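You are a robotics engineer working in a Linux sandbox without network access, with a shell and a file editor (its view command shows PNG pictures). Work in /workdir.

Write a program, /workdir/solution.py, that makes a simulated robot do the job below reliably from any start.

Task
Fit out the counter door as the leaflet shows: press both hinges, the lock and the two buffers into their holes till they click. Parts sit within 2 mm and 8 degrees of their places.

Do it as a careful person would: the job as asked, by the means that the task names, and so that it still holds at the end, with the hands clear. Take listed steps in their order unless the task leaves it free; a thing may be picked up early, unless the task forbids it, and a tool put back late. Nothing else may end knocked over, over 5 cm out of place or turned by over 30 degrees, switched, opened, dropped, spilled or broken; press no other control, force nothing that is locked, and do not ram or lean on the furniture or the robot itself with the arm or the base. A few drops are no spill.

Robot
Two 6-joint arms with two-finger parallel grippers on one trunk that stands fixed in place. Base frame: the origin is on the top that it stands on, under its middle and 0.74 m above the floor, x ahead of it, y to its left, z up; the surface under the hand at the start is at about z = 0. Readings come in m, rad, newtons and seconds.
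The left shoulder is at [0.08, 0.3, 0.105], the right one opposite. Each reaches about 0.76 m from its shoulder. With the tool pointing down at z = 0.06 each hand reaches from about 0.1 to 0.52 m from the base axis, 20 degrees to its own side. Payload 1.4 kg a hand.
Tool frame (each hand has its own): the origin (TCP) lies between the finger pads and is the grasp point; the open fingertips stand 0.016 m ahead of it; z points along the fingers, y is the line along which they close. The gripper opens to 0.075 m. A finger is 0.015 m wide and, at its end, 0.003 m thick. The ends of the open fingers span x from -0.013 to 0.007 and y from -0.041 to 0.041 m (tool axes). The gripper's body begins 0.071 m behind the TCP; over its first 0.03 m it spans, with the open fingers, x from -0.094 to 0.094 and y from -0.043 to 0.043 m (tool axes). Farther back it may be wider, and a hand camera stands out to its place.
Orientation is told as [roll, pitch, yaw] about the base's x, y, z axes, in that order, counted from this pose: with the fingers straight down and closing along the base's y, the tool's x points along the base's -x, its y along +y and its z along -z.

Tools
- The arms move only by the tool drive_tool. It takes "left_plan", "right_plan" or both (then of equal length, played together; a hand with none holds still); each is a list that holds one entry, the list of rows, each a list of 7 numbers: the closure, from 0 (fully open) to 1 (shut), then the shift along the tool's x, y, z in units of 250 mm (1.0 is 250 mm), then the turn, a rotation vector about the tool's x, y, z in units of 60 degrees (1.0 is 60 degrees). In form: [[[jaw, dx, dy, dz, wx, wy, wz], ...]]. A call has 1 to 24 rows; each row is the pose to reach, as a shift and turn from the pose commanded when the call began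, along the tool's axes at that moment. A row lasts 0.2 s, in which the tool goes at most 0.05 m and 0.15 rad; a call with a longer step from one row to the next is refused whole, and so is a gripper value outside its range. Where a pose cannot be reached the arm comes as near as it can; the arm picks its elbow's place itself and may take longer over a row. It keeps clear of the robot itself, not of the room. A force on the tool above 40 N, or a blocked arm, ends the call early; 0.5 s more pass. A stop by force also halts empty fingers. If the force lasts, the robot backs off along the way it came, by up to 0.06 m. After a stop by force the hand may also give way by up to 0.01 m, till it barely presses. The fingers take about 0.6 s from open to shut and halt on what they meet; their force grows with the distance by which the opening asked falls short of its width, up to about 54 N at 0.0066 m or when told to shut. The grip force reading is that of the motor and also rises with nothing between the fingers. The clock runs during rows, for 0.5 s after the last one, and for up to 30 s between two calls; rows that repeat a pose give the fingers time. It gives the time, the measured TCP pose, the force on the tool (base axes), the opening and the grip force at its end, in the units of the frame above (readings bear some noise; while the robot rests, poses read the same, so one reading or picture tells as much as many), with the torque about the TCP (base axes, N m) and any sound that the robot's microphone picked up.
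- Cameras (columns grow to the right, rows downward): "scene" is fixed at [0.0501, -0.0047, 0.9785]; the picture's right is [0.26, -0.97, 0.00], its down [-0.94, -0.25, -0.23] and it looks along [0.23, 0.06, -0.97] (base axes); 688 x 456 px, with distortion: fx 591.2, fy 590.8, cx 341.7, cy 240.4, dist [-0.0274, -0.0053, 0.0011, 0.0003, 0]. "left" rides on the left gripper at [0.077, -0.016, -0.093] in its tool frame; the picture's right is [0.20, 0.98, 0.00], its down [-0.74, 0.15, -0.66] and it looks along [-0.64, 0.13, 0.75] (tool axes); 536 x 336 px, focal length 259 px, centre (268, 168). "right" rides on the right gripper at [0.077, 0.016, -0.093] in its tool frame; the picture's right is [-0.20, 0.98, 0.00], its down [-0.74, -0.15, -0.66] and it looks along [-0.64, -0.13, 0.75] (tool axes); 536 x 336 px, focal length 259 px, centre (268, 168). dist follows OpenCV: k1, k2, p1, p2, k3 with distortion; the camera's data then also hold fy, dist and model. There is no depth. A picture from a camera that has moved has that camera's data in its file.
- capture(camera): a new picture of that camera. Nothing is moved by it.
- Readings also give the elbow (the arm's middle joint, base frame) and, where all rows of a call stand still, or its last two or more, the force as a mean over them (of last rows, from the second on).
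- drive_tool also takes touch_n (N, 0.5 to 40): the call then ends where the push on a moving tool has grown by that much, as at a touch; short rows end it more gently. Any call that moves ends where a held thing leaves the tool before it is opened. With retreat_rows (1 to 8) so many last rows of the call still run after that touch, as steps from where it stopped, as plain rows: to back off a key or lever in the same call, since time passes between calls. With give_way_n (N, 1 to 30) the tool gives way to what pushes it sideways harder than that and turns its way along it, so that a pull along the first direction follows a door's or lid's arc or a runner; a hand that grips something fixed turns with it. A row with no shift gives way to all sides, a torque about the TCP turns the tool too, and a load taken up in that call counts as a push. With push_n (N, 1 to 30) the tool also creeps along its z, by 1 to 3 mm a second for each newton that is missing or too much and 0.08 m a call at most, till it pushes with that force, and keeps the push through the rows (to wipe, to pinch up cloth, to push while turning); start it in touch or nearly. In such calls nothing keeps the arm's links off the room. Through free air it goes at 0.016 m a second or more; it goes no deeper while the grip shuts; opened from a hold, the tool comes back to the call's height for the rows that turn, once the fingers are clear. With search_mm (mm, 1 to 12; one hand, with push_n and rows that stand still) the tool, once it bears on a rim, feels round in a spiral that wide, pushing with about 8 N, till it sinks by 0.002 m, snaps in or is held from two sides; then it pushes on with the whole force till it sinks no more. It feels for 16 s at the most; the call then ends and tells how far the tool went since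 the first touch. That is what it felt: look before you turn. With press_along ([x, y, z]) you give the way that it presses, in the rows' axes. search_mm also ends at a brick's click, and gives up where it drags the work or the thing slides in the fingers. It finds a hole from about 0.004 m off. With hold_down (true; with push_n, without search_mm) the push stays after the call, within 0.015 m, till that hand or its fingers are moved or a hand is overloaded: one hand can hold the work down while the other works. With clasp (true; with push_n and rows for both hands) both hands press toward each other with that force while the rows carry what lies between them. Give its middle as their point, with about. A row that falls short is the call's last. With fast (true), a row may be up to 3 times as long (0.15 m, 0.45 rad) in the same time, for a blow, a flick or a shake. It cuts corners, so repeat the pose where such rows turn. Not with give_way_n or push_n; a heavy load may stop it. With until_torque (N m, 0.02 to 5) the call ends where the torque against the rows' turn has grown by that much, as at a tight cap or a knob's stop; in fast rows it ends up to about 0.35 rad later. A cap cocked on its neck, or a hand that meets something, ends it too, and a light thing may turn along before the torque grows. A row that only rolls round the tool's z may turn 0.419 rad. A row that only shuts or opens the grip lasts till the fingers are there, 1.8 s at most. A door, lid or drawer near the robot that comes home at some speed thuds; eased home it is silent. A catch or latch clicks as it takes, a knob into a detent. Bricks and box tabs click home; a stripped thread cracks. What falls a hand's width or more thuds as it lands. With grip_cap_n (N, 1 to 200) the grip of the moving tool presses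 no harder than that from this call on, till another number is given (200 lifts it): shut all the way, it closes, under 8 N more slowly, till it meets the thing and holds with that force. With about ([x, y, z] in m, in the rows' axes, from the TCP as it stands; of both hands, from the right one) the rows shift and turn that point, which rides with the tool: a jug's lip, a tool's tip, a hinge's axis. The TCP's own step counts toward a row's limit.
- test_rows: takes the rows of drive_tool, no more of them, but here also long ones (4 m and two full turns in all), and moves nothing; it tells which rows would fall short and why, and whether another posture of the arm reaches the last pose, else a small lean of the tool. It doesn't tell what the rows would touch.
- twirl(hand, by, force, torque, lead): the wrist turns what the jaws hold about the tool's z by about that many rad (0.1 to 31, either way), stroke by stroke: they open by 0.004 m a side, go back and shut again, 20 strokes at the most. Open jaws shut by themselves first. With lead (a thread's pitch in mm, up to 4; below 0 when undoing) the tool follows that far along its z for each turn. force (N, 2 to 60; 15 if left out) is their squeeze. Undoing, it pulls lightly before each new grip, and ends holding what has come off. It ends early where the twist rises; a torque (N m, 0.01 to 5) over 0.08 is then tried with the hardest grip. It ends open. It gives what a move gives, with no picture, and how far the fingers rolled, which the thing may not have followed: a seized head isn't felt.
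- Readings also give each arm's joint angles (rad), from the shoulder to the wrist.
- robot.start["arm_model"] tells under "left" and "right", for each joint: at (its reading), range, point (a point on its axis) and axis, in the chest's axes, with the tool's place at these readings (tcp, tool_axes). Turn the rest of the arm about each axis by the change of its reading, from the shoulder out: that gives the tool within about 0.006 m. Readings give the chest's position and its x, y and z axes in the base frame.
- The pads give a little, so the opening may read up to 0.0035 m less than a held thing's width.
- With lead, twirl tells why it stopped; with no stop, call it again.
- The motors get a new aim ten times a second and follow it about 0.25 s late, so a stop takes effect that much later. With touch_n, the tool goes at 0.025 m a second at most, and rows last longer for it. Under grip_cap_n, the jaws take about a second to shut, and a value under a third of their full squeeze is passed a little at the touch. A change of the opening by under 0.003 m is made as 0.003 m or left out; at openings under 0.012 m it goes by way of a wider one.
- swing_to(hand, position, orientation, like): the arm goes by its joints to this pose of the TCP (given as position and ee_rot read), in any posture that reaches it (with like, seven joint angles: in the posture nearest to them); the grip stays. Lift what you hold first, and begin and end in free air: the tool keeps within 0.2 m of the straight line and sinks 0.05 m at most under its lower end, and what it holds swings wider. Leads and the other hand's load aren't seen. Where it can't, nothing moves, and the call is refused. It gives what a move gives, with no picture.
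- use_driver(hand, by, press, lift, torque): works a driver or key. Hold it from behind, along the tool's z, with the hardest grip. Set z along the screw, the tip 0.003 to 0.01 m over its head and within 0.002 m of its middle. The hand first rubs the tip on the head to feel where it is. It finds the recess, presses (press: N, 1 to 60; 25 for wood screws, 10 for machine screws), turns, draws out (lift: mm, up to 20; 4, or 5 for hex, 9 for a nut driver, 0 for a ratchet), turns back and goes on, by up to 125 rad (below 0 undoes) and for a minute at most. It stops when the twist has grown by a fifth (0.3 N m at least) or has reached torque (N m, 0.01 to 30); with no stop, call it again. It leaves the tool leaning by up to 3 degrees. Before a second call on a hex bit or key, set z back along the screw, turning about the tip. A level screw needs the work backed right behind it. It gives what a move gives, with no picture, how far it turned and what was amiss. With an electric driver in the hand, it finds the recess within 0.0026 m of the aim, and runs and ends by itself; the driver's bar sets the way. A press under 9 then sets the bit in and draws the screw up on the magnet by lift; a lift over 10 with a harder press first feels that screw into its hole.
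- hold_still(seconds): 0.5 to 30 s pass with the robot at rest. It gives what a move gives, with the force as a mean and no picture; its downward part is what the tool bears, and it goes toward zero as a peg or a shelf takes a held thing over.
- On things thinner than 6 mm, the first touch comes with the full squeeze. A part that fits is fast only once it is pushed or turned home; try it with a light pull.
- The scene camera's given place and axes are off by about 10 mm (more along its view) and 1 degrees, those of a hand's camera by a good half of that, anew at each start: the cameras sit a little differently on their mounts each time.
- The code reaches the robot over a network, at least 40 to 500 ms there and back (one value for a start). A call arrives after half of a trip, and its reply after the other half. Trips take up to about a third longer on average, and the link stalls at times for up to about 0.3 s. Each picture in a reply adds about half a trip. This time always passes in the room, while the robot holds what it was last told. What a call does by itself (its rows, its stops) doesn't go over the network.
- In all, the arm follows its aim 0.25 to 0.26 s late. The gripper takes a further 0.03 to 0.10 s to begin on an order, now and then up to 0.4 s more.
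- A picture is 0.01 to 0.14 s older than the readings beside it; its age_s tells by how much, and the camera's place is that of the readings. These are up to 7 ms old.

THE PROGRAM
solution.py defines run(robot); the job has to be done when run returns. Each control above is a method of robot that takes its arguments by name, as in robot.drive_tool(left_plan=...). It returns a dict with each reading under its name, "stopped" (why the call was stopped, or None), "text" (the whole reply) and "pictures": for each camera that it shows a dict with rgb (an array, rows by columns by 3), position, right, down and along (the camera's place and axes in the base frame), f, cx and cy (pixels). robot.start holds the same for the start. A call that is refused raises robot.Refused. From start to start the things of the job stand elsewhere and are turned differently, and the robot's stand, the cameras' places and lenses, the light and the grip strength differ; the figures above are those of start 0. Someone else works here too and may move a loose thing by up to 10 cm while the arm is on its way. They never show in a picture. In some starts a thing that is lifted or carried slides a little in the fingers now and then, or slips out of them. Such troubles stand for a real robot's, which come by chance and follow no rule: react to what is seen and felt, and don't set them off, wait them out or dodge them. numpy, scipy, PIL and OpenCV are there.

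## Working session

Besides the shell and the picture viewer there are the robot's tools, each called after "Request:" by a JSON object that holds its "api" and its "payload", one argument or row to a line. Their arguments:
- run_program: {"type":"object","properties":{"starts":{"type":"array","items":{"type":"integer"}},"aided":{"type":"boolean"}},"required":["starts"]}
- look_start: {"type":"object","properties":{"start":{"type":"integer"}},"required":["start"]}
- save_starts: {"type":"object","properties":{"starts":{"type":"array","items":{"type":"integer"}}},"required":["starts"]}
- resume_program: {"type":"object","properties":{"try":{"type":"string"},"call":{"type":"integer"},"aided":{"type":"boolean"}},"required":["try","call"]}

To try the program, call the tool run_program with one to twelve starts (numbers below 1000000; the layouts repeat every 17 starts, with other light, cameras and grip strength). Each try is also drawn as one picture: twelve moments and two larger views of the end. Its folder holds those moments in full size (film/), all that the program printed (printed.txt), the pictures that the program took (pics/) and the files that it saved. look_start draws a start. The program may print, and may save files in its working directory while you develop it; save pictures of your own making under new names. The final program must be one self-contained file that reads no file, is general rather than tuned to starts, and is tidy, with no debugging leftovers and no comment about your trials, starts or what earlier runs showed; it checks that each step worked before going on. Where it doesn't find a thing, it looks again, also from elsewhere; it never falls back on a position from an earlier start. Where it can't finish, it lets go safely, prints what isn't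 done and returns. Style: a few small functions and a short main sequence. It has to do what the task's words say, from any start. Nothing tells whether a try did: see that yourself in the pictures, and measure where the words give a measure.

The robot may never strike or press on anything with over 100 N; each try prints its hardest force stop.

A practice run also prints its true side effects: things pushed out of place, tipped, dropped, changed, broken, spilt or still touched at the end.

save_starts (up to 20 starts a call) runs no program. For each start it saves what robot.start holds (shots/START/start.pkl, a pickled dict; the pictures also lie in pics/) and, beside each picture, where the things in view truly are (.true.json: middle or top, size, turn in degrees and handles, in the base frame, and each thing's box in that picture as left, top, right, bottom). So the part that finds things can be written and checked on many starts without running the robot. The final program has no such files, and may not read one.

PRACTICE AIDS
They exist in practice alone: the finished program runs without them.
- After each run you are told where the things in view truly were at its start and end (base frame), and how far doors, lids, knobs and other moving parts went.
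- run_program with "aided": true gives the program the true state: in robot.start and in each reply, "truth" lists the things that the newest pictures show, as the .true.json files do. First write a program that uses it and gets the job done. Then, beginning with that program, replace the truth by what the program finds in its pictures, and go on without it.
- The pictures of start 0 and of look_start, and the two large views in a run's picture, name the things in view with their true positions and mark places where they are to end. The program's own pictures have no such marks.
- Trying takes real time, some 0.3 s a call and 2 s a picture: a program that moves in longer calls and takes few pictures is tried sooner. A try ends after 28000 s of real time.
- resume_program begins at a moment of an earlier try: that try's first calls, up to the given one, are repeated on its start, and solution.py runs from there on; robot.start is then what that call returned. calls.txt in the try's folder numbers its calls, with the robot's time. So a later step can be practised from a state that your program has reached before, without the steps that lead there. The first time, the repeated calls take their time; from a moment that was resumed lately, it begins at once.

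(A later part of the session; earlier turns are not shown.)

```bash
cd /workdir; cat src/50_bench* src/70_plan*
```

```text
# ---------------------------------------------------------------- the bench: what stands where, and how to get about

class Lost(Exception):
    """A thing is not to be found, so the whole bench has to be looked over again."""


class Thing:
    def __init__(self, name, shape, T):
        self.name, self.shape, self.pose = name, shape, T

    @property
    def centre(self):
        return carry(self.pose, self.shape.centre)[0]

    def boxes(self, grow=0.0):
        return placed(self.pose, self.shape.boxes, grow)

    def solids(self, grow=0.0):
        return placed(self.pose, self.shape.solids, grow)


TABLE = np.array([[0.0, 0, 1, 0]])
MAST = [drum(53, 0, 62), drum(43, 62, 112), beam(0.1 * Z, np.array([-0.2, 0, 0.6]), 0.032)]
FOOT = [drum(42, -105, -55), drum(64, -55, 25)]
EFFORT = np.array([1.0, 1.0, 0.8, 0.5, 0.4, 0.25])


class Bench:
    def __init__(self, robot):
        self.robot, self.arms = robot, [Arm(robot, "left"), Arm(robot, "right")]
        self.door, self.boards, self.leaflet, self.parts, self.views = None, [], [], [], []
        self.headroom, self.dice = 0.1, np.random.default_rng(1)

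    @property
    def slabs(self):
        return ([self.door] if self.door else []) + self.boards

    @property
    def clicked(self):
        """Whether a part has clicked home, and not popped out again, since the count began."""
        return sum(arm.clicks for arm in self.arms) > 0

    def kin(self, kind):
        return [part for part in self.parts if part.kind is kind]

    def other(self, arm):
        return self.arms[arm is self.arms[0]]

    def nearest_arm(self, point):
        return min(self.arms, key=lambda arm: norm(point - arm.foot[:3, 3]))

    def obstacles(self, *skipped):
        """Solids for all that stands on the bench; headroom covers what has not been found yet."""
        things = [thing for thing in self.slabs + self.parts if thing not in skipped]
        return [TABLE - [0, 0, 0, self.headroom]] + MAST + self.leaflet + [s for t in things for s in t.boxes()]

    def blockers(self, *skipped):
        things = [thing for thing in self.slabs + self.parts if thing not in skipped]
        return self.leaflet + [s for t in things for s in t.boxes(-0.5 * MM)]

    def ground(self, points):
        """The height of the table, the door or a board under some points."""
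        flat = points * [1, 1, 0] + SLAB_TOP / 2 * Z
        return SLAB_TOP * (distance([box for slab in self.slabs for box in slab.boxes()], flat) < 0)

    def clearings(self, part):
        """Free spots, on the door and on the table, on which a part can be put down."""
        door = carry(self.door.pose, lattice(np.array([0, -0.07, 0.07]), [0], [0]))
        table = lattice(np.arange(0.2, 0.45, 0.03), span(0.42, 0.03), [0])
        table = table[distance(self.obstacles(part)[1:], table + 0.01 * Z) > 0.03 + np.ptp(part.shape.corners) / 2]
        nearest = [table[norm(table - [0.32, y, 0], axis=1).argmin()] for y in (-0.15, 0.15) if len(table)]
        return np.array([*door, *nearest])

    def room(self, arm, q, solids, opening=None, laden=True):
        """The gap between the arm, at each of these joint angles, and the solids."""
        centres, radii = arm.balls(q, arm.gap if opening is None else opening, laden)
        feet = [solid for each in self.arms for solid in placed(each.plain_foot, FOOT)]
        return np.minimum((distance(solids + feet, centres) - radii).min(-1), arm.own_room(q))

    def route(self, arm, goal, margin):
        """Corners of a free way to the goal, or None; near its ends it may be as tight as they are."""
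        solids = self.obstacles(arm.load) + self.other(arm).solids()
        ends = np.array([arm.q, goal])
        tight = self.room(arm, ends, solids) - 2 * MM
        if tight[1] < -6 * MM:
            return None

        def free(q):
            away = norm((q[:, None] - ends) * EFFORT, axis=2)
            return (self.room(arm, q, solids) > np.minimum((tight + 0.05 * away).min(1), margin)) & (slack(q) > -0.03)

        def passable(a, b):
            return free(np.linspace(a, b, int(norm((b - a) * EFFORT) / 0.025) + 3)).all()

        if passable(*ends):
            return [goal]
        share = np.clip(self.dice.uniform(-0.3, 1.3, (500, 1)), 0, 1)
        nodes = ends[0] + share * (ends[1] - ends[0]) + self.dice.normal([0, -0.1, -0.1, 0, 0, 0], 0.5, (500, 6)) \
            * self.dice.uniform(0.1, 1, (500, 1))
        nodes = nodes[slack(nodes) > 0.02]
        nodes = np.vstack([ends, nodes[free(nodes)][:120]])
        cost, sound = norm((nodes[:, None] - nodes) * EFFORT, axis=2) ** 1.2 + 0.1, set()
        cost[0, 1] = cost[1, 0] = 0
        for _ in range(600):
            after, path = dijkstra(cost, indices=1, return_predecessors=True)[1], [0]
            if after[0] < 0:
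                break
            while path[-1] != 1:
                path.append(after[path[-1]])
            for a, b in zip(path, path[1:]):
                if (a, b) not in sound and not passable(nodes[a], nodes[b]):
                    cost[a, b] = cost[b, a] = 0
                    break
                sound.add((a, b))
            else:
                return list(nodes[path[1:]])
        return None

    def travel(self, arm, goal):
        arm.sync()
        for margin in (0.025, 0.015, 0.008):
            corners = self.route(arm, goal, margin)
            if corners:
                break
        else:
            raise Trouble(f"no free way for the {arm.hand} arm")
        way = np.vstack([arm.q] + corners)
        way = np.vstack([np.linspace(a, b, 3)[1:] for a, b in zip(way, way[1:])])
        stopped = arm.follow(way, stride=0.035 if arm.load else 0.045, rest=5)
        if stopped:
            raise Trouble(stopped)

    def park(self, arm):
        if np.abs(arm.q - arm.parked).max() > 0.1:
            self.travel(arm, arm.parked)

    def snap(self, arm):
        """A picture from a hand's camera."""
        picture = self.robot.capture(camera=arm.hand)["pictures"][arm.hand]
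        view = View(picture, arm.tool() @ arm.mount, arm.finger_solids(1.5 * MM))
        view.blockers += placed(arm.tool(), [PALM]) + arm.link_solids(arm.q)[:3] + self.other(arm).solids() + MAST
        view.arm, view.q, view.aim, view.width = arm, arm.q, arm.aim, arm.width
        return view

    def look_from(self, arm, q):
        with suppress(Trouble):
            self.park(self.other(arm))
            self.travel(arm, q)
        self.views.append(self.snap(arm))
        return self.views[-1]

    def overview(self):
        """A picture from the scene camera."""
        picture = self.robot.capture(camera="scene")["pictures"]["scene"]
        return View(picture, camera_pose(picture), [s for arm in self.arms for s in arm.solids()] + MAST)

    def glimpses(self, arm, q, points):
        """How well, from 0 to 1, the arm's camera would see each point from each joint pose."""
        tools = arm.tool(q, q)
        in_tool, eyes = carry(inv(tools), points), (tools @ arm.mount)[:, None, :3, 3]
        ahead = carry(inv(arm.mount), in_tool)
        seen = (np.abs(ahead[..., :2]) < ahead[..., 2:] * [0.98, 0.6]).all(-1)
        hand = [s for finger, T in finger_poses(np.eye(4), arm.opening) for s in placed(T, finger.solids, 2 * MM)]
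        seen[seen] = ~crosses(hand + [PALM], in_tool[seen], arm.mount[:3, 3]) & ~crosses(
            self.blockers() + MAST, *(np.broadcast_to(ends, in_tool.shape)[seen] for ends in (points, eyes)))
        return seen * unit(eyes - points)[..., 2] / (1 + (norm(eyes - points, axis=-1) / 0.42) ** 4)

    def scan(self, arm, points, count, near, far):
        """Take pictures that between them show the points best."""
        targets = points[self.dice.choice(len(points), 5)] * 0.6 + points.mean(0) * 0.4
        q = np.vstack([self.outlooks(arm, target, near, far, 50)[:40] for target in targets])
        if not len(q):
            return
        quality, need, chosen = self.glimpses(arm, q, points), np.ones(len(points)), []
        for _ in range(count):
            novelty = np.minimum(norm(q[:, None] - ([arm.q] + chosen), axis=2).min(1), 1)
            best = (quality @ need * novelty).argmax()
            chosen.append(q[best])
            need *= 1 - 0.7 * quality[best]
        for goal in in_order(chosen, arm.q):
            self.look_from(arm, goal)

    def outlooks(self, arm, target, near, far, lowest, skipped=None):
        """Joint angles from which the arm's camera sees a point, from at least some degrees above it."""
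        count = 1500
        heading, roll = self.dice.uniform(0, 2 * np.pi, (2, count))
        sight = about(Z, heading) @ about(Y, (180 - self.dice.uniform(0, 90 - lowest, count)) * DEG)
        eyes = target - sight[:, :, 2] * self.dice.uniform(near, far, (count, 1))
        q = arm.solve(pose(sight @ about(Z, roll) @ about(X, -0.28), eyes) @ inv(arm.mount))
        fit = (slack(q) > 0.06) & ~crosses(self.blockers(skipped) + MAST, eyes, target + 5 * MM * Z)
        q = q[fit][:300]
        return q[self.room(arm, q, self.obstacles() + self.other(arm).solids()) > 0.02] if len(q) else q


def varied(q, count, start, traits):
    """Some of the joint poses whose traits differ most."""
    chosen = [0][:len(q)]
    while len(chosen) < min(count, len(q)):
        chosen.append(norm(traits[:, None] - traits[chosen], axis=2).min(1).argmax())
    return in_order(q[chosen], start)


def in_order(goals, start):
    order, rest = [start], list(goals)
    while rest:
        order.append(rest.pop(int(norm((np.array(rest) - order[-1]) * EFFORT, axis=1).argmin())))
    return order[1:]
# ---------------------------------------------------------------- choosing grips and resting places

Grip = namedtuple("Grip", "hold width cost seats")
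HOVER, GRAZE, REGRIP, SPARES = 25 * MM, 2.5 * MM, 6.0, np.array([14, 6]) * MM


def grips(point, width, headings, pad, tilts=span(135, 15), cost=0.0):
    """Tool poses in a part's frame that put a spot (x, z) of the pads on a point of the part."""
    turns = [about(Z, heading * DEG) @ DOWN @ about(Y, tilt * DEG) for heading, tilt in product(headings, tilts)]
    return [Grip(pose(turn, MM * (point - turn @ [pad[0], 0, pad[1]])), width * MM, cost, True) for turn in turns]


def lying(shape, tilts):
    """Poses of a shape at some (tilt, roll), with its middle over the origin and its lowest point on z = 0."""
    T = pose(Rotation.from_euler("XZ", tilts, degrees=True).as_matrix())
    T[:, :3, 3] = -T[:, :3, :3] @ shape.centre
    return raised(T, -carry(T, shape.corners)[..., 2].min(1))


class Kind:
    """A kind of part: its holes in the door, the ways it can be put down, and where fingers fit on it."""

    def __init__(self, name, shape, holes, rests, holds, presses, headroom, faintest, fair_fit, spins=1):
        self.name, self.shape, self.depth = name, shape, -shape.corners[:, 2].min()
        self.size, self.started = np.ptp(shape.corners, axis=0).max(), 0.36 * self.depth
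        self.spots = pose(at=level(np.array(holes), 0))
        self.spins = pose(about(Z, np.arange(spins) * 2 * np.pi / spins))
        self.rests = lying(shape, rests)
        self.grips = Grip(*map(np.array, zip(*filter(self.leaves_free, holds))))
        self.presses = Grip(*map(np.array, zip(*presses)))
        self.headroom, self.faintest, self.fair_fit = headroom, faintest, fair_fit

    def leaves_free(self, grip):
        fingers = finger_poses(grip.hold, grip.width + 3 * MM)
        hand = [s for finger, T in fingers for s in placed(T, finger.solids)] + placed(grip.hold, [PALM], 5 * MM)
        tips = np.vstack([carry(T, finger.skin) for finger, T in fingers])
        return min(distance(hand, self.shape.skin).min(), distance(self.shape.solids, tips).min()) > 0.5 * MM


TIPS, SQUARE = (-1, 13.3), (0, 90, 180, 270)
KINDS = [
    Kind("hinge", HINGE, CUPS, [(0, 0), (107, 0), (-92, 0)],
         grips([0, 8.9, 42], 18, SQUARE, (-2, 2)) + grips([0, 8.9, 55], 18, SQUARE, (-2, 2), cost=0.3)
         + grips([0, 8.9, 48], 18, SQUARE, (0, 7), cost=1.0),
         grips([0, -7, 1.8], 34, (90, 270), TIPS, span(20, 10))
         + grips([0, 8.9, 66.9], 0, range(0, 360, 30), TIPS, span(20, 10), cost=3.0),
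         headroom=0.1, faintest=0.12, fair_fit=0.45),
    Kind("lock", LOCK, [LOCK_HOLE], [(0, 0), (180, 0), (-90, 0)],
         grips([0, 0, 7], 39.4, (90, 270), (-1, 8)) + grips([0, 0, 9], 39.4, (90, 270), (0, 8), cost=0.5)
         + grips([0, -2, 7], 44, (0, 180), (-1, 8), cost=4.0),
         grips([0, 2, 13], 0, range(0, 360, 30), TIPS, span(20, 10)),
         headroom=0.04, faintest=0.2, fair_fit=0.4),
    Kind("buffer", BUFFER, BUFFER_HOLES, [(90, 0), (180, 0)],
         grips([0, 0, 6], 15.8, (0,), (-1, 8), span(30, 15))
         + grips([0, 0, 6], 15.8, (0,), (1, 8.7), (35, 39, 45, 60))
         + grips([0, 0, 7], 15.8, (0,), (-2, 10), (-39, -45, -52, -60))
         + grips([0, 0, 5], 15.8, (0,), (-2, 6.5), (-105, -90, -75, 75, 90, 105))
         + grips([0, 0, 1], 15.8, (0,), (-2, 10), (120, 128, 135))
         + grips([0, 0, 1], 15.8, (0,), (0.5, 9.3), (-135, -142)),
         grips([0, 0, 11.3], 0, range(0, 360, 30), TIPS, span(20, 10)),
         headroom=0.005, faintest=0.25, fair_fit=0.58, spins=24)]


def strain(bench, arm, part, places, holds, openings):
    """What it costs the arm to hold the part, by place, spin, grip and each of the grip's openings."""
    places = places[:, None] @ part.kind.spins
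    up = np.einsum("psi,gij->psgj", places[..., 2, :3], holds[:, :3, :3])
    costs = np.full(up.shape[:3] + openings.shape[1:], np.inf)
    place, spin, grip = np.nonzero((np.abs(up[..., 1]) < 0.4) & (up[..., 2] < -0.4))
    tools = places[place, spin] @ holds[grip]
    q = arm.solve(raised(tools, GRAZE))
    free = np.minimum(slack(q), slack(arm.solve(raised(tools, HOVER))) + 0.03)
    place, spin, grip, tools, q, free = (column[free > 0.06] for column in (place, spin, grip, tools, q, free))
    if not len(q):
        return costs
    cramped = 0.1 / free + 3 * ramp(q[:, 2] / DEG, 146, 156) + 3 * ramp(bench.room(arm, q, MAST, 0.03, False), 0.035, 0.01)
    slanted = 2 * (1 + tools[:, 2, 2]) + 3 * (1 - tools[:, 2, :3] @ unit(WRIST_IN_TOOL)) + 20 * tools[:, 2, 1] ** 2
    stale = sum(2 * np.exp(-4 * ((q - tried) ** 2).sum(1)) for tried in arm.tried)
    solids = bench.obstacles(part) + bench.other(arm).link_solids(bench.other(arm).parked)
    for k in range(openings.shape[1]):
        gap = bench.room(arm, q, solids, openings[grip, k], False)
        cost = cramped + slanted + stale + 0.1 * gravity(q)[:, 1] + 1.5 * k + 3 * ramp(gap, 4.5 * MM, MM)
        costs[place, spin, grip, k] = np.where(gap > MM, cost, np.inf)
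    return costs


def fingertips_on(bench, part):
    """The arm, the tool's pose in the part's frame and the opening with which to press on the part."""
    holds, widths, extra, _ = part.kind.presses
    costs = np.array([strain(bench, arm, part, part.pose[None], holds, widths[:, None])[0, 0, :, 0] for arm in bench.arms])
    costs += extra
    if not np.isfinite(costs).any():
        raise Trouble(f"no fingertip reaches the {part.name}")
    hand, k = np.unravel_index(costs.argmin(), costs.shape)
    return bench.arms[hand], holds[k], widths[k]


def pinches(part, dice, count=1500):
    """Random grips from above whose pads meet the part on opposite sides."""
    points, random = part.shape.at[::3], dice.uniform
    turns = Rotation.from_euler("ZYX", random([0, -40, -22], [360, 52, 22], (count, 3)), degrees=True).as_matrix() @ DOWN
    spots = part.shape.centre + random(0, 1, (count, 1)) * (dice.choice(points, count) - part.shape.centre)
    holds = pose(part.pose[:3, :3].T @ turns, spots) @ pose(at=-MM * random([-7, 0, 4], [4, 0, 11], (count, 3)))
    local = carry(inv(holds), points)
    between = distance([PAD], local) < 0
    touches = []
    for side in (-1, 1):
        out = np.where(between, side * local[..., 1], -1)
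        touching = (out > out.max(1, keepdims=True) - 0.7 * MM)[..., None]
        touches.append((local * touching).sum(1) / touching.sum(1))
    across = touches[1] - touches[0]
    width, skew = across[:, 1] + MM, 1 - unit(across)[:, 1]
    sound = (skew < 0.08) & (distance([PAD], np.array(touches)).max(0) < -2 * MM) & (local[..., 2].min(1) > -0.06)
    sound &= (width > 4 * MM) & (width < OPEN - SPARES[0])
    holds = holds @ pose(at=(touches[0] + touches[1]) / 2 * Y)
    return Grip(holds[sound], width[sound], 3 + 30 * skew[sound], ~sound[sound])


def joined(*choices):
    return Grip(*map(np.concatenate, zip(*choices)))


def odd_grips(bench, part):
    """The easiest of many pinches; they only serve to move a part out of a tight place."""
    found = joined(*[pinches(part, bench.dice) for _ in range(24 // len(part.kind.spins))])
    costs = [strain(bench, arm, part, part.pose[None], found.hold, found.width[:, None] + SPARES) for arm in bench.arms]
    best = np.argsort(np.min(costs, (1, 2, 4)) + found.cost)[:, :12].ravel()
    return Grip(*(column[best] for column in found))


class Plan:
    """The cheapest way for a part to its seat, by way of resting places where one grip doesn't do."""

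    def __init__(self, bench, part, spot):
        self.bench, self.part, self.seat = bench, part, bench.door.pose @ spot
        self.weigh(part.kind.grips)
        if self.cost > 5 * REGRIP:
            self.weigh(joined(self.grips, odd_grips(bench, part)))

    def weigh(self, choice):
        """Work out what it costs to take the part with each grip, and to go on from there."""
        bench, part, holds, openings = self.bench, self.part, choice.hold, choice.width[:, None] + SPARES
        self.grips, self.rests, self.values = choice, None, None
        self.picks = np.array([strain(bench, arm, part, part.pose[None], holds, openings)[0] for arm in bench.arms])
        self.picks += choice.cost[:, None]
        self.onward = np.array([self.seatings(arm, holds, openings[:, 1:]).min(0) for arm in bench.arms])
        self.onward[:, ~choice.seats] = np.inf
        if self.cost > 2 * REGRIP and np.isfinite(self.picks).any():
            self.add_rests()

    @property
    def totals(self):
        return self.picks + self.onward[:, None, :, None]

    @property
    def cost(self):
        return self.totals.min()

    def seatings(self, arm, holds, openings):
        """Costs by spin and grip; it costs more if the part only gets started, or the camera comes low."""
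        seats = raised(self.seat, np.array([0, self.part.kind.depth - 5.5 * MM]))
        costs = strain(self.bench, arm, self.part, seats, holds, openings)[..., 0]
        return 1.5 * np.minimum(costs[0], costs[1] + 1) + 14 * ramp(unit((holds @ arm.mount)[:, :3, 3])[:, 2], 0.55, 0.15)

    def add_rests(self):
        bench, kind = self.bench, self.part.kind
        yaws = pose(about(Z, np.arange(18) * 20 * DEG), bench.clearings(self.part)[:, None] + MM * Z)
        self.rests = (yaws[:, :, None] @ kind.rests).reshape(-1, 4, 4)
        holding = np.array([strain(bench, arm, self.part, self.rests, self.grips.hold, self.grips.width[:, None] + SPARES[0])
                            for arm in bench.arms]).min((2, 4))
        for _ in range(3):
            self.values = (holding + self.grips.cost + self.onward[:, None]).min((0, 2)) + REGRIP
            self.onward = np.minimum(self.onward, (holding + self.values[:, None]).min(1))

    def first_grip(self):
        """The arm, the tool's pose in the part's frame and the opening to come with."""
        if not np.isfinite(self.cost):
            raise Trouble(f"no grip reaches the {self.part.name}")
        hand, spin, k, narrow = np.unravel_index(self.totals.argmin(), self.totals.shape)
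        self.hold, self.square = self.part.kind.spins[spin] @ self.grips.hold[k], self.grips.seats[k]
        return self.bench.arms[hand], self.hold, self.grips.width[k] + SPARES[narrow]

    def present_grip(self, arm):
        """The grip as planned, unless the part has slid or turned far in the fingers."""
        off = np.abs(untwist(self.hold @ self.part.in_hand)) > spread_of(8, 5)
        return (inv(self.part.in_hand) if off.any() else self.hold)[None], np.array([[arm.width + SPARES[1]]])

    def seat_for(self, arm):
        """The pose in which the arm can seat the part that it holds, or None."""
        costs = self.seatings(arm, *self.present_grip(arm))[:, 0]
        return self.seat @ self.part.kind.spins[costs.argmin()] if self.square and np.isfinite(costs).any() else None

    def rest_for(self, arm):
        """The pose in which the arm had best put down the part that it holds."""
        if self.rests is None:
            self.add_rests()
        costs = strain(self.bench, arm, self.part, self.rests, *self.present_grip(arm))[:, :, 0, 0] + self.values[:, None]
        if not np.isfinite(costs).any():
            raise Trouble(f"there is no good place for the {self.part.name}")
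        rest, spin = np.unravel_index(costs.argmin(), costs.shape)
        return self.rests[rest] @ self.part.kind.spins[spin]
```

```bash
cd /workdir; cat src/10_geo* src/40_arm*
```

```text
"""Fit out the counter door: press in both hinges, then the lock, then the two buffers.

The arms calibrate themselves on the door and the parts boards, find each part by fitting its
shape to the pictures, and plan a grip that suits both the part's rest and its hole.
"""
from collections import namedtuple
from contextlib import suppress
from copy import copy
from functools import lru_cache
from itertools import permutations, product

import cv2
import numpy as np
from numpy.linalg import inv, norm
from scipy.optimize import least_squares
from scipy.sparse.csgraph import dijkstra
from scipy.spatial import ConvexHull
from scipy.spatial.transform import Rotation

MM, DEG = 0.001, np.pi / 180
X, Y, Z = np.eye(3)


# ---------------------------------------------------------------- poses and solids

def pose(turn=None, at=(0.0, 0.0, 0.0)):
    """A 4x4 pose, or a stack of them, from rotation matrices and places."""
    turn, at = np.eye(3) if turn is None else turn, np.asarray(at, float)
    out = np.zeros(np.broadcast_shapes(turn.shape[:-2], at.shape[:-1]) + (4, 4))
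    out[..., :3, :3], out[..., :3, 3], out[..., 3, 3] = turn, at, 1
    return out


def about(axis, angle):
    """Rotation matrices about a unit axis."""
    k, a = np.cross(np.eye(3), axis), np.asarray(angle, float)[..., None, None]
    return np.eye(3) + np.sin(a) * k + (1 - np.cos(a)) * (k @ k)


def twist(x):
    """The pose given by a rotation vector followed by a shift."""
    return pose(Rotation.from_rotvec(x[..., :3]).as_matrix(), x[..., 3:])


def untwist(T):
    return np.concatenate([Rotation.from_matrix(T[..., :3, :3]).as_rotvec(), T[..., :3, 3]], -1)


def raised(T, height):
    return pose(at=np.multiply.outer(height, Z)) @ T


def righted(T):
    return pose(about(Z, np.arctan2(T[1, 0], T[0, 0])), T[:3, 3])


def carry(T, points):
    """Points, given in the frame T (or a stack of frames), in the frame outside it."""
    return points @ np.swapaxes(T[..., :3, :3], -1, -2) + T[..., None, :3, 3]


def unit(v):
    return v / np.maximum(norm(v, axis=-1, keepdims=True), 1e-12)


def lattice(*axes):
    return np.stack(np.meshgrid(*axes, indexing="ij"), -1).reshape(-1, len(axes)).astype(float)


def span(reach, step):
    return np.arange(-round(reach / step), round(reach / step) + 1) * step


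def hull(points):
    """A convex solid as rows (normal, offset), which are negative inside it."""
    return np.unique(ConvexHull(points).equations.round(7), axis=0)


def box(low, high):
    return np.c_[np.r_[np.eye(3), -np.eye(3)], np.r_[-np.array(high, float), low]]


def placed(T, solids, grow=0.0):
    back = inv(T)
    return [solid @ back - [0, 0, 0, grow] for solid in solids]


def beam(start, end, radius):
    along = unit(end - start)
    side = unit(np.cross(along, Z + 0.01 * X))
    frame = pose(np.c_[side, np.cross(along, side), along], start)
    return placed(frame, [box([0, 0, 0], [0, 0, norm(end - start)])], radius)[0]


def stacked(solids):
    return np.concatenate(solids).astype("f4"), np.cumsum([0] + [len(s) for s in solids[:-1]])


def distance(solids, points):
    """How far, at least, each point lies outside all the solids."""
    planes, firsts = stacked(solids)
    flat, out = points.reshape(-1, 3).astype("f4"), []
    for chunk in np.array_split(flat, len(flat) // 8000 + 1):
        heights = planes[:, :3] @ chunk.T + planes[:, 3:]
        out.append(np.min([h.max(0) for h in np.split(heights, firsts[1:])], 0))
    return np.concatenate(out).reshape(points.shape[:-1])


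def crosses(solids, starts, ends):
    """Which of the segments pass through a solid."""
    if not solids or not len(starts):
        return np.zeros(len(starts), bool)
    planes, firsts = stacked(solids)
    a = starts.astype("f4") @ planes[:, :3].T + planes[:, 3]
    slope = (ends - starts).astype("f4") @ planes[:, :3].T + np.float32(1e-12)
    t = -a / slope
    enter = np.maximum.reduceat(np.where(slope < 0, t, 0), firsts, axis=1)
    leave = np.minimum.reduceat(np.where(slope < 0, 1, t), firsts, axis=1)
    return (np.maximum(enter, 0) < np.minimum(leave, 1)).any(1)


# ---------------------------------------------------------------- one arm

UPPER, FORE, WRIST, BEND = 0.264, 0.2522, 0.074, 0.2402
WRIST_IN_TOOL = np.array([-0.044, 0.0, -0.166])
LOW = np.array([-2.4, -1.53, 0.035, -1.535, -1.535, -2.059])
HIGH = np.array([2.4, 2.05, 3.05, 1.535, 1.535, 2.059])
DOWN = np.diag([-1.0, 1.0, -1.0])
OPEN = 75 * MM
DROOP = np.array([0, 0.2, 0.1, 0.12, 0, 0]) * DEG
STIFFNESS = np.array([80, 80, 80, 13, 13, 13])
SHAKES = np.outer((-1) ** np.arange(10), [1, 1, -1, 1, -1, 1])
PALM = box([-0.094, -0.05, -0.101], [0.02, 0.05, -0.068])
LINK_MIX = np.array([[0, 1 - k, k, 0] for k in (0, 0.25, 0.5, 0.75, 1)] + [[0, 0, 0.5, 0.5], [0, 0, 0, 1]])
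HAND_BALLS = MM * np.array(
    [[-44, 0, z, 36] for z in (-105, -135)] + [[x, y, -85, 18] for x in (-80, -44, -8) for y in (-35, 0, 35)]
    + [[x, 0, -108, 14] for x in (10, 35, 60)] + [[85, y, -109, 16] for y in (-24, 0, 24)])


def leans(q):
    """How far the upper arm, the forearm and the wrist lean from the upright."""
    return np.cumsum(q[..., 1:4], -1) - [0, BEND, 0]


def skeleton(q):
    """The places of the shoulder, elbow and wrist joints and the tool's pose, seen from the arm's foot."""
    yaw, lean = about(Z, q[..., 0]), leans(q)
    links = np.stack([np.sin(lean), 0 * lean, np.cos(lean)], -1) * [[UPPER], [FORE], [WRIST]]
    joints = (np.cumsum(np.insert(links, 0, 0, -2), -2) + 0.02 * X) @ np.swapaxes(yaw, -1, -2)
    turn = yaw @ about(Y, lean[..., 2]) @ about(X, q[..., 4]) @ about(Z, q[..., 5])
    return joints, pose(turn, joints[..., 3, :] - turn @ WRIST_IN_TOOL)


def angles_for(T):
    """The joint angles for a tool pose seen from the arm's foot; nan where there are none."""
    x, y, z = np.moveaxis(T[..., :3, 3] + T[..., :3, :3] @ WRIST_IN_TOOL, -1, 0)
    yaw = np.arctan2(y, x)
    turn = about(Z, -yaw) @ T[..., :3, :3]
    lean = np.arctan2(turn[..., 0, 2], turn[..., 2, 2]) % (2 * np.pi)
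    out, up = np.hypot(x, y) - 0.02 - WRIST * np.sin(lean), z - WRIST * np.cos(lean)
    with np.errstate(invalid="ignore"):
        bend = np.arccos((out ** 2 + up ** 2 - UPPER ** 2 - FORE ** 2) / (2 * UPPER * FORE))
    shoulder = np.arctan2(out, up) - np.arctan2(FORE * np.sin(bend), UPPER + FORE * np.cos(bend))
    return np.stack([yaw, shoulder, bend + BEND, lean - shoulder - bend - BEND,
                     -np.arcsin(np.clip(turn[..., 1, 2], -1, 1)), np.arctan2(turn[..., 1, 0], turn[..., 1, 1])], -1)


def slack(q):
    """How far the joints are from their limits, and the wrist from standing over the foot."""
    outward = np.sin(leans(q)) @ [UPPER, FORE, WRIST] - 0.015
    return np.nan_to_num(np.minimum(np.minimum(q - LOW, HIGH - q).min(-1), 3 * outward), nan=-1)


def gravity(q):
    """Roughly the torque, in N m, that the arm's weight puts on each joint."""
    return (np.sin(leans(q)) * [9.0, 5.4, 1.7]) @ np.c_[np.zeros(3), np.tri(3), np.zeros((3, 2))]


def friction(q):
    """How far each joint's aim has to lead before the joint moves."""
    return ([0.5, 0.2, 0.25, 0.8, 1.05, 0.85] + np.abs(gravity(q)) * [0, 0.11, 0.12, 0.3, 0, 0]) * DEG


def finger_poses(tool, opening):
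    return [(FINGERS[side], tool @ pose(at=np.multiply.outer(opening, side / 2 * Y))) for side in (-1, 1)]


def camera_pose(picture):
    axes = np.c_[picture["right"], picture["down"], picture["along"]]
    return pose(Rotation.from_matrix(axes).as_matrix(), picture["position"])


class Trouble(Exception):
    """A step did not work out."""


class Arm:
    """An arm's joints as read (q) and as commanded (aim), and the errors found in its model."""

    def __init__(self, robot, hand):
        self.robot, self.hand, self.side = robot, hand, 1 if hand == "left" else -1
        self.plain_foot = pose(at=[0.06, 0.3 * self.side, 0.105])
        self.parked, self.clicks = np.array([0.35 * self.side, -0.55, 1.25, 1.2, 0, 0]), 0
        self.read(robot.start)
        self.plain_mount = inv(self.plain(self.q)) @ camera_pose(robot.start["pictures"][hand])
        self.aim, self.opening, self.load, self.tried = self.q, OPEN, None, []
        self.set_errors(np.zeros(25))

    def set_errors(self, errors):
        """Errors count in units of their usual spread: joint zeros, backlash, flex, foot, camera mount."""
        self.errors, self.zeros = errors, 2.5 * DEG * errors[:6]
        self.backlash = ([0.17, 0.2, 0.1, 0.1, 0.1, 0.1] + 0.07 * errors[6:12]) * DEG
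        self.flex = (0.08 + 0.05 * errors[12]) * DEG
        self.foot = self.plain_foot @ twist(spread_of(1, [2, 4, 5]) * errors[13:19])
        self.mount = self.plain_mount @ twist(spread_of(0.6, [4, 4, 7]) * errors[19:])

    def offsets(self, q, lead=0.0):
        """How far the links truly are from the motors' angles."""
        weight = gravity(q)
        return self.zeros + self.flex * weight + self.backlash * np.tanh(5 * weight - 2 * lead / friction(q))

    def read(self, reply):
        turn = Rotation.from_euler("xyz", reply[self.hand + "_ee_rot"]).as_matrix() @ DOWN
        self.q = angles_for(inv(self.plain_foot) @ pose(turn, reply[self.hand + "_position"]))
        self.width, self.reply = reply[self.hand + "_width"], reply
        heard = str(reply.get("heard"))
        self.clicks += heard.count("snap") + heard.count("click") - heard.count("pop")

    @property
    def gap(self):
        return max(self.opening, self.width) if self.load else self.opening

    @property
    def holds(self):
        return self.opening == 0 and self.width > 2 * MM

    def plain(self, q):
        return self.plain_foot @ skeleton(q)[1]

    def tool(self, q=None, aim=None):
        """The tool's true pose, now or at other readings."""
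        q, aim = (self.q, self.aim) if q is None else (q, aim)
        return self.foot @ skeleton(q + self.offsets(q, aim - q))[1]

    def solve(self, T):
        links = angles_for(inv(self.foot) @ T)
        return links - self.offsets(links - self.offsets(links))

    def balls(self, q, opening, laden):
        """Centres and radii of balls that stand for the arm, its fingers and what they hold."""
        joints, tool = skeleton(q + self.offsets(q))
        tool = self.foot @ tool
        large = [carry(self.foot, LINK_MIX @ joints), carry(tool, HAND_BALLS[:, :3])]
        small = [carry(T, finger.skin) for finger, T in finger_poses(tool, opening)]
        small += [carry(tool @ self.load.in_hand, self.load.shape.skin)] if self.load and laden else []
        radii = np.r_[np.full(len(LINK_MIX), 0.042), HAND_BALLS[:, 3], np.zeros(sum(s.shape[-2] for s in small))]
        return np.concatenate(large + small, -2), radii

    def own_room(self, q):
        """The gap between the hand and the arm's own upper link."""
        joints, tool = skeleton(q)
        elbow, hand = joints[..., 1:2, :] - joints[..., :1, :], carry(tool, HAND_BALLS[:, :3]) - joints[..., :1, :]
        nearest = np.clip((hand * elbow).sum(-1, keepdims=True) / UPPER ** 2, 0, 1) * elbow
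        return (norm(hand - nearest, axis=-1) - HAND_BALLS[:, 3]).min(-1) - 0.032

    def link_solids(self, q):
        joints, tool = carry(self.foot, skeleton(q + self.zeros)[0]), self.tool(q, q)
        chain = np.vstack([joints[0] - 0.08 * Z, joints, carry(tool, HAND_BALLS[0, :3])])
        return [beam(a, b, 0.04) for a, b in zip(chain, chain[1:])] + placed(tool, [PALM])

    def finger_solids(self, grow):
        return [s for finger, T in finger_poses(self.tool(), self.width) for s in placed(T, finger.solids, grow)]

    def solids(self):
        stalk = beam(*carry(self.tool(), np.array([[0, 0, -0.105], [0.085, 0, -0.102]])), 0.025)
        return self.link_solids(self.q) + self.finger_solids(5 * MM) + [stalk]

    def call(self, tool, **arguments):
        """Use one of the robot's tools; gives the reason if it fell short."""
        try:
            self.read(getattr(self.robot, tool)(**arguments))
        except self.robot.Refused:
            return "a move was refused"
        return self.reply["stopped"] or ("out of reach" in self.reply["text"] and "a pose was out of reach")

    def sync(self):
        """Make the commanded pose, which a stop of either arm resets, known again by commanding the present one."""
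        self.aim = np.clip(self.q, LOW + 0.01, HIGH - 0.01)
        T = self.plain(self.aim)
        angles = Rotation.from_matrix(T[:3, :3] @ DOWN).as_euler("xyz")
        self.call("swing_to", hand=self.hand, position=T[:3, 3].tolist(), orientation=angles.tolist(),
                  like=list(self.reply[self.hand + "_joint angles"]))

    def play(self, aims, **options):
        """Drive through joint aims, a row for each; gives the reason if it fell short."""
        for first in range(0, len(aims), 24):
            chunk = np.clip(aims[first:first + 24], LOW, HIGH)
            moves = untwist(inv(self.plain(self.aim)) @ self.plain(chunk))
            rows = [[1 - self.opening / OPEN, *(m[3:] / 0.25).tolist(), *(m[:3] / (60 * DEG)).tolist()] for m in moves]
            stopped = self.call("drive_tool", **{self.hand + "_plan": [rows]}, **options)
            self.aim = chunk[-1]
            if stopped:
                self.sync()
                return stopped
        return None

    def paced(self, corners, stride):
        """Joint aims from the present one through some corners, in steps that a row allows."""
        aims = [self.aim]
        for corner in corners:
            fine = self.plain(np.linspace(aims[-1], corner, 13))
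            steps = untwist(inv(fine[:-1]) @ fine[1:])
            rows = 12 * max(norm(steps[:, :3], axis=1).max() / 0.14, norm(steps[:, 3:], axis=1).max() / stride)
            aims += list(np.linspace(aims[-1], corner, int(rows) + 2)[1:])
        return aims[1:]

    def follow(self, corners, stride=0.045, rest=3, **options):
        """Go through joint poses, each aim leading its joint by the friction that holds it back."""
        aims, stuck, lead = [], self.q, self.aim - self.q
        for q in corners:
            moves = np.abs(q - stuck) > 0.12 * DEG
            lead = np.where(moves, np.sign(q - stuck) * friction(q) - DROOP, lead)
            stuck = np.where(moves, q, stuck)
            aims.append(stuck + lead)
        aims = self.paced(aims, stride)
        before = ([self.aim] + aims)[-2]
        aims[-1:] = [before + share * (aims[-1] - before) for share in [0.55, 0.85] + [1] * rest]
        return self.play(aims, **options)

    def slide(self, T, step=0.008, **options):
        """Move the tool straight to a pose."""
        start = self.tool()
        move = untwist(inv(start) @ T)
        count = int(max(norm(move[3:]) / step, norm(move[:3]) / 0.06)) + 1
        path = self.solve(start @ twist(np.linspace(move / count, move, count)))
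        path = path[slack(path) > -0.03]
        return self.follow(path, **options) if len(path) else None

    def nearby(self, T):
        """The joint angles for a pose that is close at hand."""
        q = self.solve(T)
        if slack(q).min() < -0.03 or np.abs(q - self.q).max() > 0.6:
            raise Trouble("a pose was out of reach")
        return q

    def shake(self, aims, sizes):
        """Hold an aim, or go through twenty, while shaking the joints free of their friction."""
        aims = np.broadcast_to(aims, (20, 6))
        shaken = aims + np.repeat(SHAKES * np.reshape(sizes, (-1, 1)), 2, 0) * friction(self.q)
        return self.play(self.paced(aims[:1], 0.045) + list(shaken) + [aims[-1]] * 2)

    def settle(self, T, within=MM):
        """Bring the tool exactly to a pose, shaking ever more gently."""
        q, bias = self.nearby(T), -DROOP
        for _ in range(3):
            miss = self.tool()[:3, 3] - T[:3, 3]
            there = norm(miss * [1, 1, 0.7]) < within and np.abs(self.q - q).max() < 0.5 * DEG
            if there or self.shake(q + bias, np.linspace(1.4, 0.45, 10)):
                break
            bias = np.clip(bias + 0.4 * (q - self.q), -0.6 * DEG, 0.6 * DEG)

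    def sink(self, T):
        """Let the tool down to a pose or on to what is in the way; gives the height by which it stays above."""
        self.shake(np.linspace(self.q, self.nearby(T), 20) - DROOP, 1.35)
        return (self.tool() - T)[2, 3]

    def bear_down(self, force, sway=0.0):
        """Put a force straight down on the tool, by leading each joint by what its spring has to give."""
        heights = skeleton(self.q + 1e-4 * np.eye(7, 6))[1][:, 2, 3] / 1e-4
        stopped = self.shake(self.q - DROOP - force * (heights[:6] - heights[6]) / STIFFNESS + sway, 1.2)
        log("   bear", force, (self.aim - self.q) / DEG, self.reply[self.hand + "_ft_force"], self.tool()[:3, 3] / MM)  #dev
        return stopped

    def set_jaws(self, opening, **options):
        self.opening = float(np.clip(opening, 0, OPEN))
        return self.play([self.aim] * 4, **options)
```

```bash
cd /workdir; cat src/60* src/62* src/65*; cat dev/build.sh dev/wrap.py dev/t52.py; cat /tmp/f.py
```

```text
# ---------------------------------------------------------------- the survey: slabs, leaflet and the arms' own errors

Sighting = namedtuple("Sighting", "view slab relative firmness")
FLAT = spread_of([0.01, 0.01, 10], [30, 30, 0.01])


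def spun(T, angles):
    """The pose turned about the upright through its origin."""
    return pose(about(Z, angles) @ T[:3, :3], T[:3, 3])


def flat_shifts(reach, step):
    return lattice(span(reach, step), span(reach, step), [0])


def register(view, slab, reach, flips=(0,)):
    """Where a slab seems to lie in one view whose camera is only roughly known, and how well it fits."""
    turns = lattice(np.array(flips), span(9 * DEG, 3 * DEG)).sum(1)
    rough = sweep([view], slab.shape, spun(slab.pose, turns), flat_shifts(reach, 4 * MM), spread=4, keep=3)
    fits = [refine([view], slab.shape, T, spread_of(4, 20), reaches=(9, 6, 4, 3, 2, 1.5)) for T in rough]
    return max(fits, key=lambda fit: fit.score)


def sighting(view, slab, T):
    """A slab's fitted pose as seen from the camera, with how firmly the picture fixes each part of it."""
    rows = pull(view, view.match(view.edges(slab.shape, T), 1.5), T, T, 1.5)[:, :6]
    return Sighting(view, slab, inv(view.camera) @ T, np.linalg.qr(rows, mode="r") * np.sqrt(200 / (len(rows) + 60)))


def adjust(bench, sightings):
    """Find the arms' errors and the slabs' places that best explain the sightings."""
    slabs, were = bench.slabs, np.array([slab.pose for slab in bench.slabs])
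    groups = [(arm, [s for s in sightings if s.view.arm is arm]) for arm in bench.arms]
    groups = [(arm, *map(np.array, zip(*[(s.view.q, s.view.aim, s.relative, s.firmness, slabs.index(s.slab))
                                         for s in own]))) for arm, own in groups if own]

    def misses(x):
        out, places = [x], were @ twist(FLAT * np.pad(x[50:].reshape(-1, 3), ((0, 0), (2, 1))))
        for arm, errors in zip(bench.arms, x[:50].reshape(2, 25)):
            arm.set_errors(errors)
        for slab, T in zip(slabs, places):
            slab.pose = T
        for arm, q, aim, relative, firmness, which in groups:
            miss = (firmness @ untwist(inv(arm.tool(q, aim) @ arm.mount @ relative) @ places[which])[..., None])[..., 0]
            size = norm(miss, axis=1, keepdims=True) / 3 + 1e-9
            out.append((miss * np.sqrt(np.log1p(size ** 2)) / size).ravel())
        return np.concatenate(out)

    x = np.r_[np.ravel([arm.errors for arm in bench.arms]), np.zeros(3 * len(slabs))]
    misses(least_squares(misses, x, max_nfev=25).x)
    for view in bench.views:
        view.camera = view.arm.tool(view.q, view.aim) @ view.arm.mount
# ---------------------------------------------------------------- finding things by their colours

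CELL = 4 * MM
ROWS, COLUMNS = np.arange(-0.06, 0.76, CELL), span(0.6, CELL)
CELLS = lattice(ROWS, COLUMNS, [0])
TO_HUES = np.array([[1 / 3, 1, 1], [1 / 3, 0, -1], [1 / 3, -1, 0]])
HUES = {"table": [0, 0, 0], "door": [0.6, 0.32, 0.16], "board": [0.27, 0.74, 0.33], "paper": [0.55, 0.14, 0.08]}


def hues(view, points, blockers=()):
    """Brightness, red over blue and red over green at some points, as logarithms; nan where they don't show."""
    out, shown = np.full((len(points), 3), np.nan), np.flatnonzero(view.inside(view.project(points), 4))
    shown = shown[view.sees(points[shown], blockers)]
    column, row = np.rint(view.project(points[shown])).astype(int).T
    out[shown] = np.log(cv2.GaussianBlur(view.rgb, (0, 0), 1)[row, column] + 8.0) @ TO_HUES
    return out


def table_hue(colours):
    """The table has the coolest colours near the robot."""
    sample = colours[np.isfinite(colours[:, 0]) & (np.abs(CELLS[:, :2] - [0.3, 0]) < [0.3, 0.5]).all(1)]
    return np.median(sample[sample[:, 1] <= np.percentile(sample[:, 1], 20)], 0) if len(sample) > 300 else np.nan


def material_maps(views):
    """For each material, how surely each cell of the bench shows it."""
    votes, count = np.zeros((len(CELLS), len(HUES))), np.full(len(CELLS), 0.3)
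    for view in views:
        colours = hues(view, CELLS + 12 * MM * Z)
        colours -= table_hue(colours)
        seen = np.isfinite(colours[:, 0])
        like = np.exp(-(((colours[seen, None] - list(HUES.values())) / [0.35, 0.16, 0.1]) ** 2).sum(2))
        votes[seen] += like / (like.sum(1, keepdims=True) + 0.03)
        count[seen] += 1
    maps = (votes + 0.06) / count[:, None]
    return dict(zip(HUES, maps.T.reshape(len(HUES), len(ROWS), -1).astype("f4")))


def ramp(value, low, high):
    return np.clip((value - low) / (high - low), 0, 1)


def part_maps(bench, views):
    """For steel, brass and black rubber, how much the views agree that there is some just above each cell."""
    slabs = [box for slab in bench.slabs for box in slab.boxes()]
    points = CELLS + np.outer(bench.ground(CELLS) + 6 * MM, Z)
    votes, count = np.zeros((len(CELLS), 3)), np.full(len(CELLS), 0.25)
    for view in views:
        colours = hues(view, points, slabs + bench.leaflet)
        colours -= table_hue(colours)
        seen = np.flatnonzero(np.isfinite(colours[:, 0]))
        (bright, warm, red), sight = colours[seen].T, points[seen] - view.eye
        on_wood = crosses(placed(np.eye(4), slabs, -3 * MM), points[seen], view.eye - sight / sight[:, 2:] * view.eye[2])
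        steel = ramp(warm, 0.24, 0.12) * np.maximum(ramp(bright, 0.12, 0.35), on_wood * ramp(bright, -0.7, -0.3))
        weight = -unit(sight)[:, 2] / (1 + (norm(sight, axis=1) / 0.4) ** 4)
        votes[seen] += np.c_[steel, ramp(warm - 2.6 * red, 0.05, 0.25), ramp(bright, -0.35, -0.7)] * weight[:, None]
        count[seen] += weight
    return (votes / count[:, None]).T.reshape(3, len(ROWS), -1)


def find_oblongs(inside, around, size, rim, yaws, count):
    """Poses of the oblongs that the one map fills best while the other map fills a rim (x, front, back) round them."""
    half = np.array(size) / 2
    reach = span(norm(half) + max(rim), CELL)
    scores = []
    for yaw in yaws:
        x, y, _ = (lattice(reach, reach, [0]) @ about(Z, yaw)).T.reshape(3, len(reach), -1)
        core = (np.abs(x) < half[0]) & (np.abs(y) < half[1])
        ring = (np.abs(x) < half[0] + rim[0]) & (y > -half[1] - rim[1]) & (y < half[1] + rim[2]) & ~core
        filled, rimmed = (cv2.filter2D(image, -1, mask / mask.sum(), borderType=cv2.BORDER_CONSTANT)
                          for image, mask in ((inside, core), (around, ring)))
        scores.append((filled * rimmed).ravel())
    best, turn, found = np.max(scores, 0), np.argmax(scores, 0), []
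    for _ in range(count):
        cell = best.argmax()
        found.append((best[cell], pose(about(Z, yaws[turn[cell]]), CELLS[cell])))
        best = best * (norm(CELLS - CELLS[cell], axis=1) > min(size))
    return found


def leaflet_solid(foot, margin):
    """The leaflet on its stand, from the middle of its lower edge."""
    side = ((-0.003, 0), (0.15, 0.265), (0.195, 0.265), (0.195, 0))
    return placed(foot, [hull(np.array([[x, y, z] for x in (-0.21, 0.21) for y, z in side]))], margin)


def find_leaflet(maps):
    score, T = find_oblongs(maps["paper"], maps["table"], (0.43, 0.04), (0.03, 0.02, 0),
                            span(80 * DEG, 2 * DEG) - 90 * DEG, 1)[0]
    return score, T @ pose(at=-0.02 * Y)
def workspace(arm):
    return lattice(np.arange(0.1, 0.5, 0.04), arm.side * np.arange(-0.08, 0.4, 0.04), [0.02])


def round_about(T, reach_x, reach_y):
    return carry(T, lattice(span(reach_x, reach_x / 5), span(reach_y, reach_y / 6), [0])) * [1, 1, 0] + 0.02 * Z


def find_door(bench):
    """Find the door by its colour, then fit it in views from all round, which calibrates the arms."""
    scene = bench.overview()
    for _ in range(3):
        for arm in bench.arms:
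            bench.scan(arm, workspace(arm), 3, 0.3, 0.42)
        wood = material_maps([scene] + bench.views)["door"]
        score, T = find_oblongs(wood, 1 - wood, (0.32, 0.2), (0.02,) * 3, np.arange(0, 180, 4) * DEG, 1)[0]
        if score < 0.35:
            continue
        bench.door = door = Thing("door", DOOR, raised(T, SLAB_TOP))
        views = []
        for arm in bench.arms[::-1]:
            bench.park(bench.other(arm))
            q = bench.outlooks(arm, door.pose[:3, 3], 0.22, 0.36, 45)
            views += [bench.look_from(arm, goal) for goal in varied(q, 6, arm.q, q * [1, 1, 1, 1, 1, 0.5])]
        fits = [(view, *register(view, door, 0.05, (0, np.pi))) for view in views]
        if sum(score * (T[:3, 0] @ door.pose[:3, 0]) for _, T, score, _ in fits) < 0:
            door.pose = spun(door.pose, np.pi)
        seen = [sighting(view, door, T) for view, T, score, _ in fits if score > 0.5 and T[:3, 0] @ door.pose[:3, 0] > 0]
        if all(sum(s.view.arm is arm for s in seen) >= 3 for arm in bench.arms):
            return adjust(bench, seen)
    raise Lost("the door was not found")


def find_boards(bench):
    """Find the leaflet and the parts boards, and look all round the boards."""
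    maps = material_maps(bench.views)
    score, foot = find_leaflet(maps)
    if score > 0.35:
        bench.leaflet = leaflet_solid(foot, 0.012)
    rough = find_oblongs(maps["board"] ** 2, np.sqrt(maps["table"] + maps["door"]), (0.125, 0.18), (0.025,) * 3,
                         np.arange(0, 180, 5) * DEG, 2)
    bench.boards = [Thing("board", BOARD, raised(T, SLAB_TOP)) for _, T in rough]
    for board in bench.boards:
        bench.scan(bench.nearest_arm(board.centre), round_about(board.pose, 0.13, 0.16), 4, 0.22, 0.33)
        board.pose = best_fit(bench.views, BOARD, spun(board.pose, span(12 * DEG, 3 * DEG)),
                              flat_shifts(0.036, 3 * MM), FLAT, (), 4).pose
    recalibrate(bench)
    bench.boards = [board for board in bench.boards if agreement(bench.views, BOARD, board.pose, play=2)[0] > 0.4]


def recalibrate(bench):
    for reaches in ((10, 6, 4, 2, 1.5), (4, 2, 1.5)):
        fits = [(view, slab, refine([view], slab.shape, slab.pose, spread_of(2, 8), reaches=reaches))
                for view, slab in product(bench.views, bench.slabs)]
        adjust(bench, [sighting(view, slab, fit.pose) for view, slab, fit in fits if fit.score > 0.5 and fit.count > 40])


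def survey(bench):
    """Look the bench over from scratch; only the parts that are home in the door stay known."""
    bench.views, bench.boards, bench.headroom = [], [], KINDS[0].headroom
    bench.parts = [part for part in bench.parts if part.home]
    for arm in bench.arms:
        arm.sync()
        arm.follow([np.r_[arm.q[0], -0.45, 1.15, 1.35, 0, 0]])
    bench.leaflet = [solid for bearing in span(60 * DEG, 20 * DEG)
                     for solid in leaflet_solid(pose(about(Z, bearing - 90 * DEG)) @ pose(at=0.39 * Y), 0)]
    for arm in bench.arms:
        bench.park(arm)
    find_door(bench)
    find_boards(bench)
    for part in bench.parts:
        part.pose = bench.door.pose @ part.spot
#!/bin/bash
# usage: build.sh [dev files...]  (none: final)
cd /workdir
for f in src/[0-9]*.py; do cat $f; echo; echo; done | sed -e :a -e '/^\n*$/{$d;N;ba' -e '}' > solution.py
if [ $# = 0 ]; then sed -i '/#dev$/d' solution.py; fi
for f in "$@"; do echo; echo; cat dev/$f; done >> solution.py
python -m py_compile solution.py && wc -l solution.py
# ======== dev wrapper
import pickle, sys, time, traceback
NOTES, CALLS, LINES, BENCH, LIMIT = [], [], [], [], 1000
def note(**kw): NOTES.append(dict(kw, call=len(CALLS)))
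def said(arm):
    r = [c[2] for c in CALLS if c[0] == 'drive_tool'][-1]
    return 'F%s ' % r[arm.hand + '_ft_force'] + ' | '.join(l[:150] for l in r['text'].split('\n') if not l.startswith(('left', 'right', 'chest', 'clock')))
def _fmt(x):
    if isinstance(x, np.ndarray) and x.size: return str(x.round(3) if np.abs(x).max() < 0.9 else x.round(1))
    return str(x)
def log(*a, fit=None):
    s = '%d t%.0f ' % (len(CALLS), TAP.clock) + ' '.join(map(_fmt, a))
    LINES.append(s)
    if fit:
        views, shape, T, blockers = fit
        note(text=s, marks=[(v.n, v.edges(shape, T, blockers).pixel, v.project(carry(T, shape.centre))[0]) for v in views])
_snap = Bench.snap
def snap(self, arm):
    v = _snap(self, arm); v.n = len(CALLS) - 1; BENCH[:] = [self]
    return v
Bench.snap = snap
_print = print
def print(*a): log(*a); _print(*a)
def save_bench(bench, name='bench.pkl'):
    d = dict(views=[dict(v.__dict__, arm=v.arm.hand, rgb=None) for v in bench.views], door=bench.door.pose, boards=[b.pose for b in bench.boards], leaflet=bench.leaflet,
             arms=[{k: v for k, v in a.__dict__.items() if k not in ('robot', 'load', 'reply')} for a in bench.arms], parts=[(p.name, p.pose, p.home, p.spot) for p in bench.parts])
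    pickle.dump(d, open(name, 'wb'))
_next_plan = next_plan
def next_plan(bench, kind):
    save_bench(bench, 'bench%d.pkl' % len(CALLS)); log('plan', kind.name)
    return _next_plan(bench, kind)
class Tap:
    def __init__(s, robot): s.r = robot; s.start = robot.start; s.Refused = robot.Refused; s.clock = 0
    def __getattr__(s, name):
        def call(**kw):
            if len(CALLS) > LIMIT: raise SystemError('call limit')
            try: out = getattr(s.r, name)(**kw)
            except s.r.Refused as e:
                CALLS.append((name, kw, {'refused': str(e)})); print('REFUSED', name, str(e)[:200]); raise
            keep = dict(out)
            keep['pictures'] = {k: dict(p, rgb=cv2.imencode('.png', p['rgb'])[1]) for k, p in (out.get('pictures') or {}).items()}
            CALLS.append((name, kw, keep)); s.clock = out.get('clock', s.clock)
            if out.get('stopped') or out.get('heard'): log('    !', out.get('stopped') or '', out.get('heard') or '')
            return out
        return call
_run = run
def run(robot):
    global TAP
    np.set_printoptions(precision=3, suppress=True, linewidth=200)
    t = time.process_time(); TAP = tap = Tap(robot)
    try: _run(tap)
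    except Exception: print(str(sys.exc_info()[1]) if sys.exc_info()[0] is SystemError else traceback.format_exc()[-1000:])
    finally:
        pickle.dump(dict(start=robot.start, calls=CALLS, notes=NOTES), open('log.pkl', 'wb'))
        print('cpu %.0f s, pictures %d' % (time.process_time() - t, sum(c[0] == 'capture' for c in CALLS)))
        open('log.txt', 'w').write('\n'.join(LINES) + '\n')
from t46 import *
import re
def log(*a,fit=None): print('     ',*a)
import lib
lib.log=log
for rs in sys.argv[1:]:
    run,st=rs.split(':'); lines=open(f'/workdir/runs/{int(run):03d}_start{st}/log.txt').read().split('\n'); peaks_=[]
    for l in lines:
        w=l.split()
        if ' peak ' in l: peaks_.append(np.array(l.split('[')[1].split(']')[0].split(),float))
        if ' inspect ' not in l or (st=='46' and int(w[0])>420) or (st in('37','38') and int(w[0])>430): continue
        b,kind,views,c=case(run,st,int(w[0]))
        P=[p for p in peaks_ if norm((p-c)[:2])<.04]; near=P[-1] if P else c+b.dice.uniform(-.005,.005,3)
        t=time.time(); follow_slabs(b,views); T,s,cnt=recognise(b,kind,views,near)
        old=l.split(']')[1].split()
        print(st,w[0],kind.name,'near',((near-c)/MM)[:2].round(),'old t%s %s'%(old[1],old[2]),'new t%.0f %.2f'%(np.arccos(T[2,2])/DEG,s),((carry(T,kind.shape.centre)[0]-c)/MM).round(),'%.0fs'%(time.time()-t),flush=True)
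import re,numpy as np
rows=[]
for l in open('/tmp/a.txt').readlines()+open('/tmp/b.txt').readlines():
    if 'slab' in l or 'Error' in l: print(l.rstrip())
    m=re.match(r'(\d+) (\d+) (\w+) near .* old t(\d+) ([\d.]+) new t(\d+) ([\d.]+) \[(.*)\] (\d+)s',l)
    if not m: continue
    d=np.array(m[8].split(),float); o,n=float(m[5]),float(m[7]); rows.append((m[3],o,n))
    if np.abs(d).max()>2.5 or abs(int(m[4])-int(m[6]))>5 or n<o-.03 or int(m[9])>14 or n<.55: print(l.rstrip())
for k in ('hinge','lock','buffer'):
    a=np.array([r[1:] for r in rows if r[0]==k]); print(k,len(a),np.median(a,0))
```

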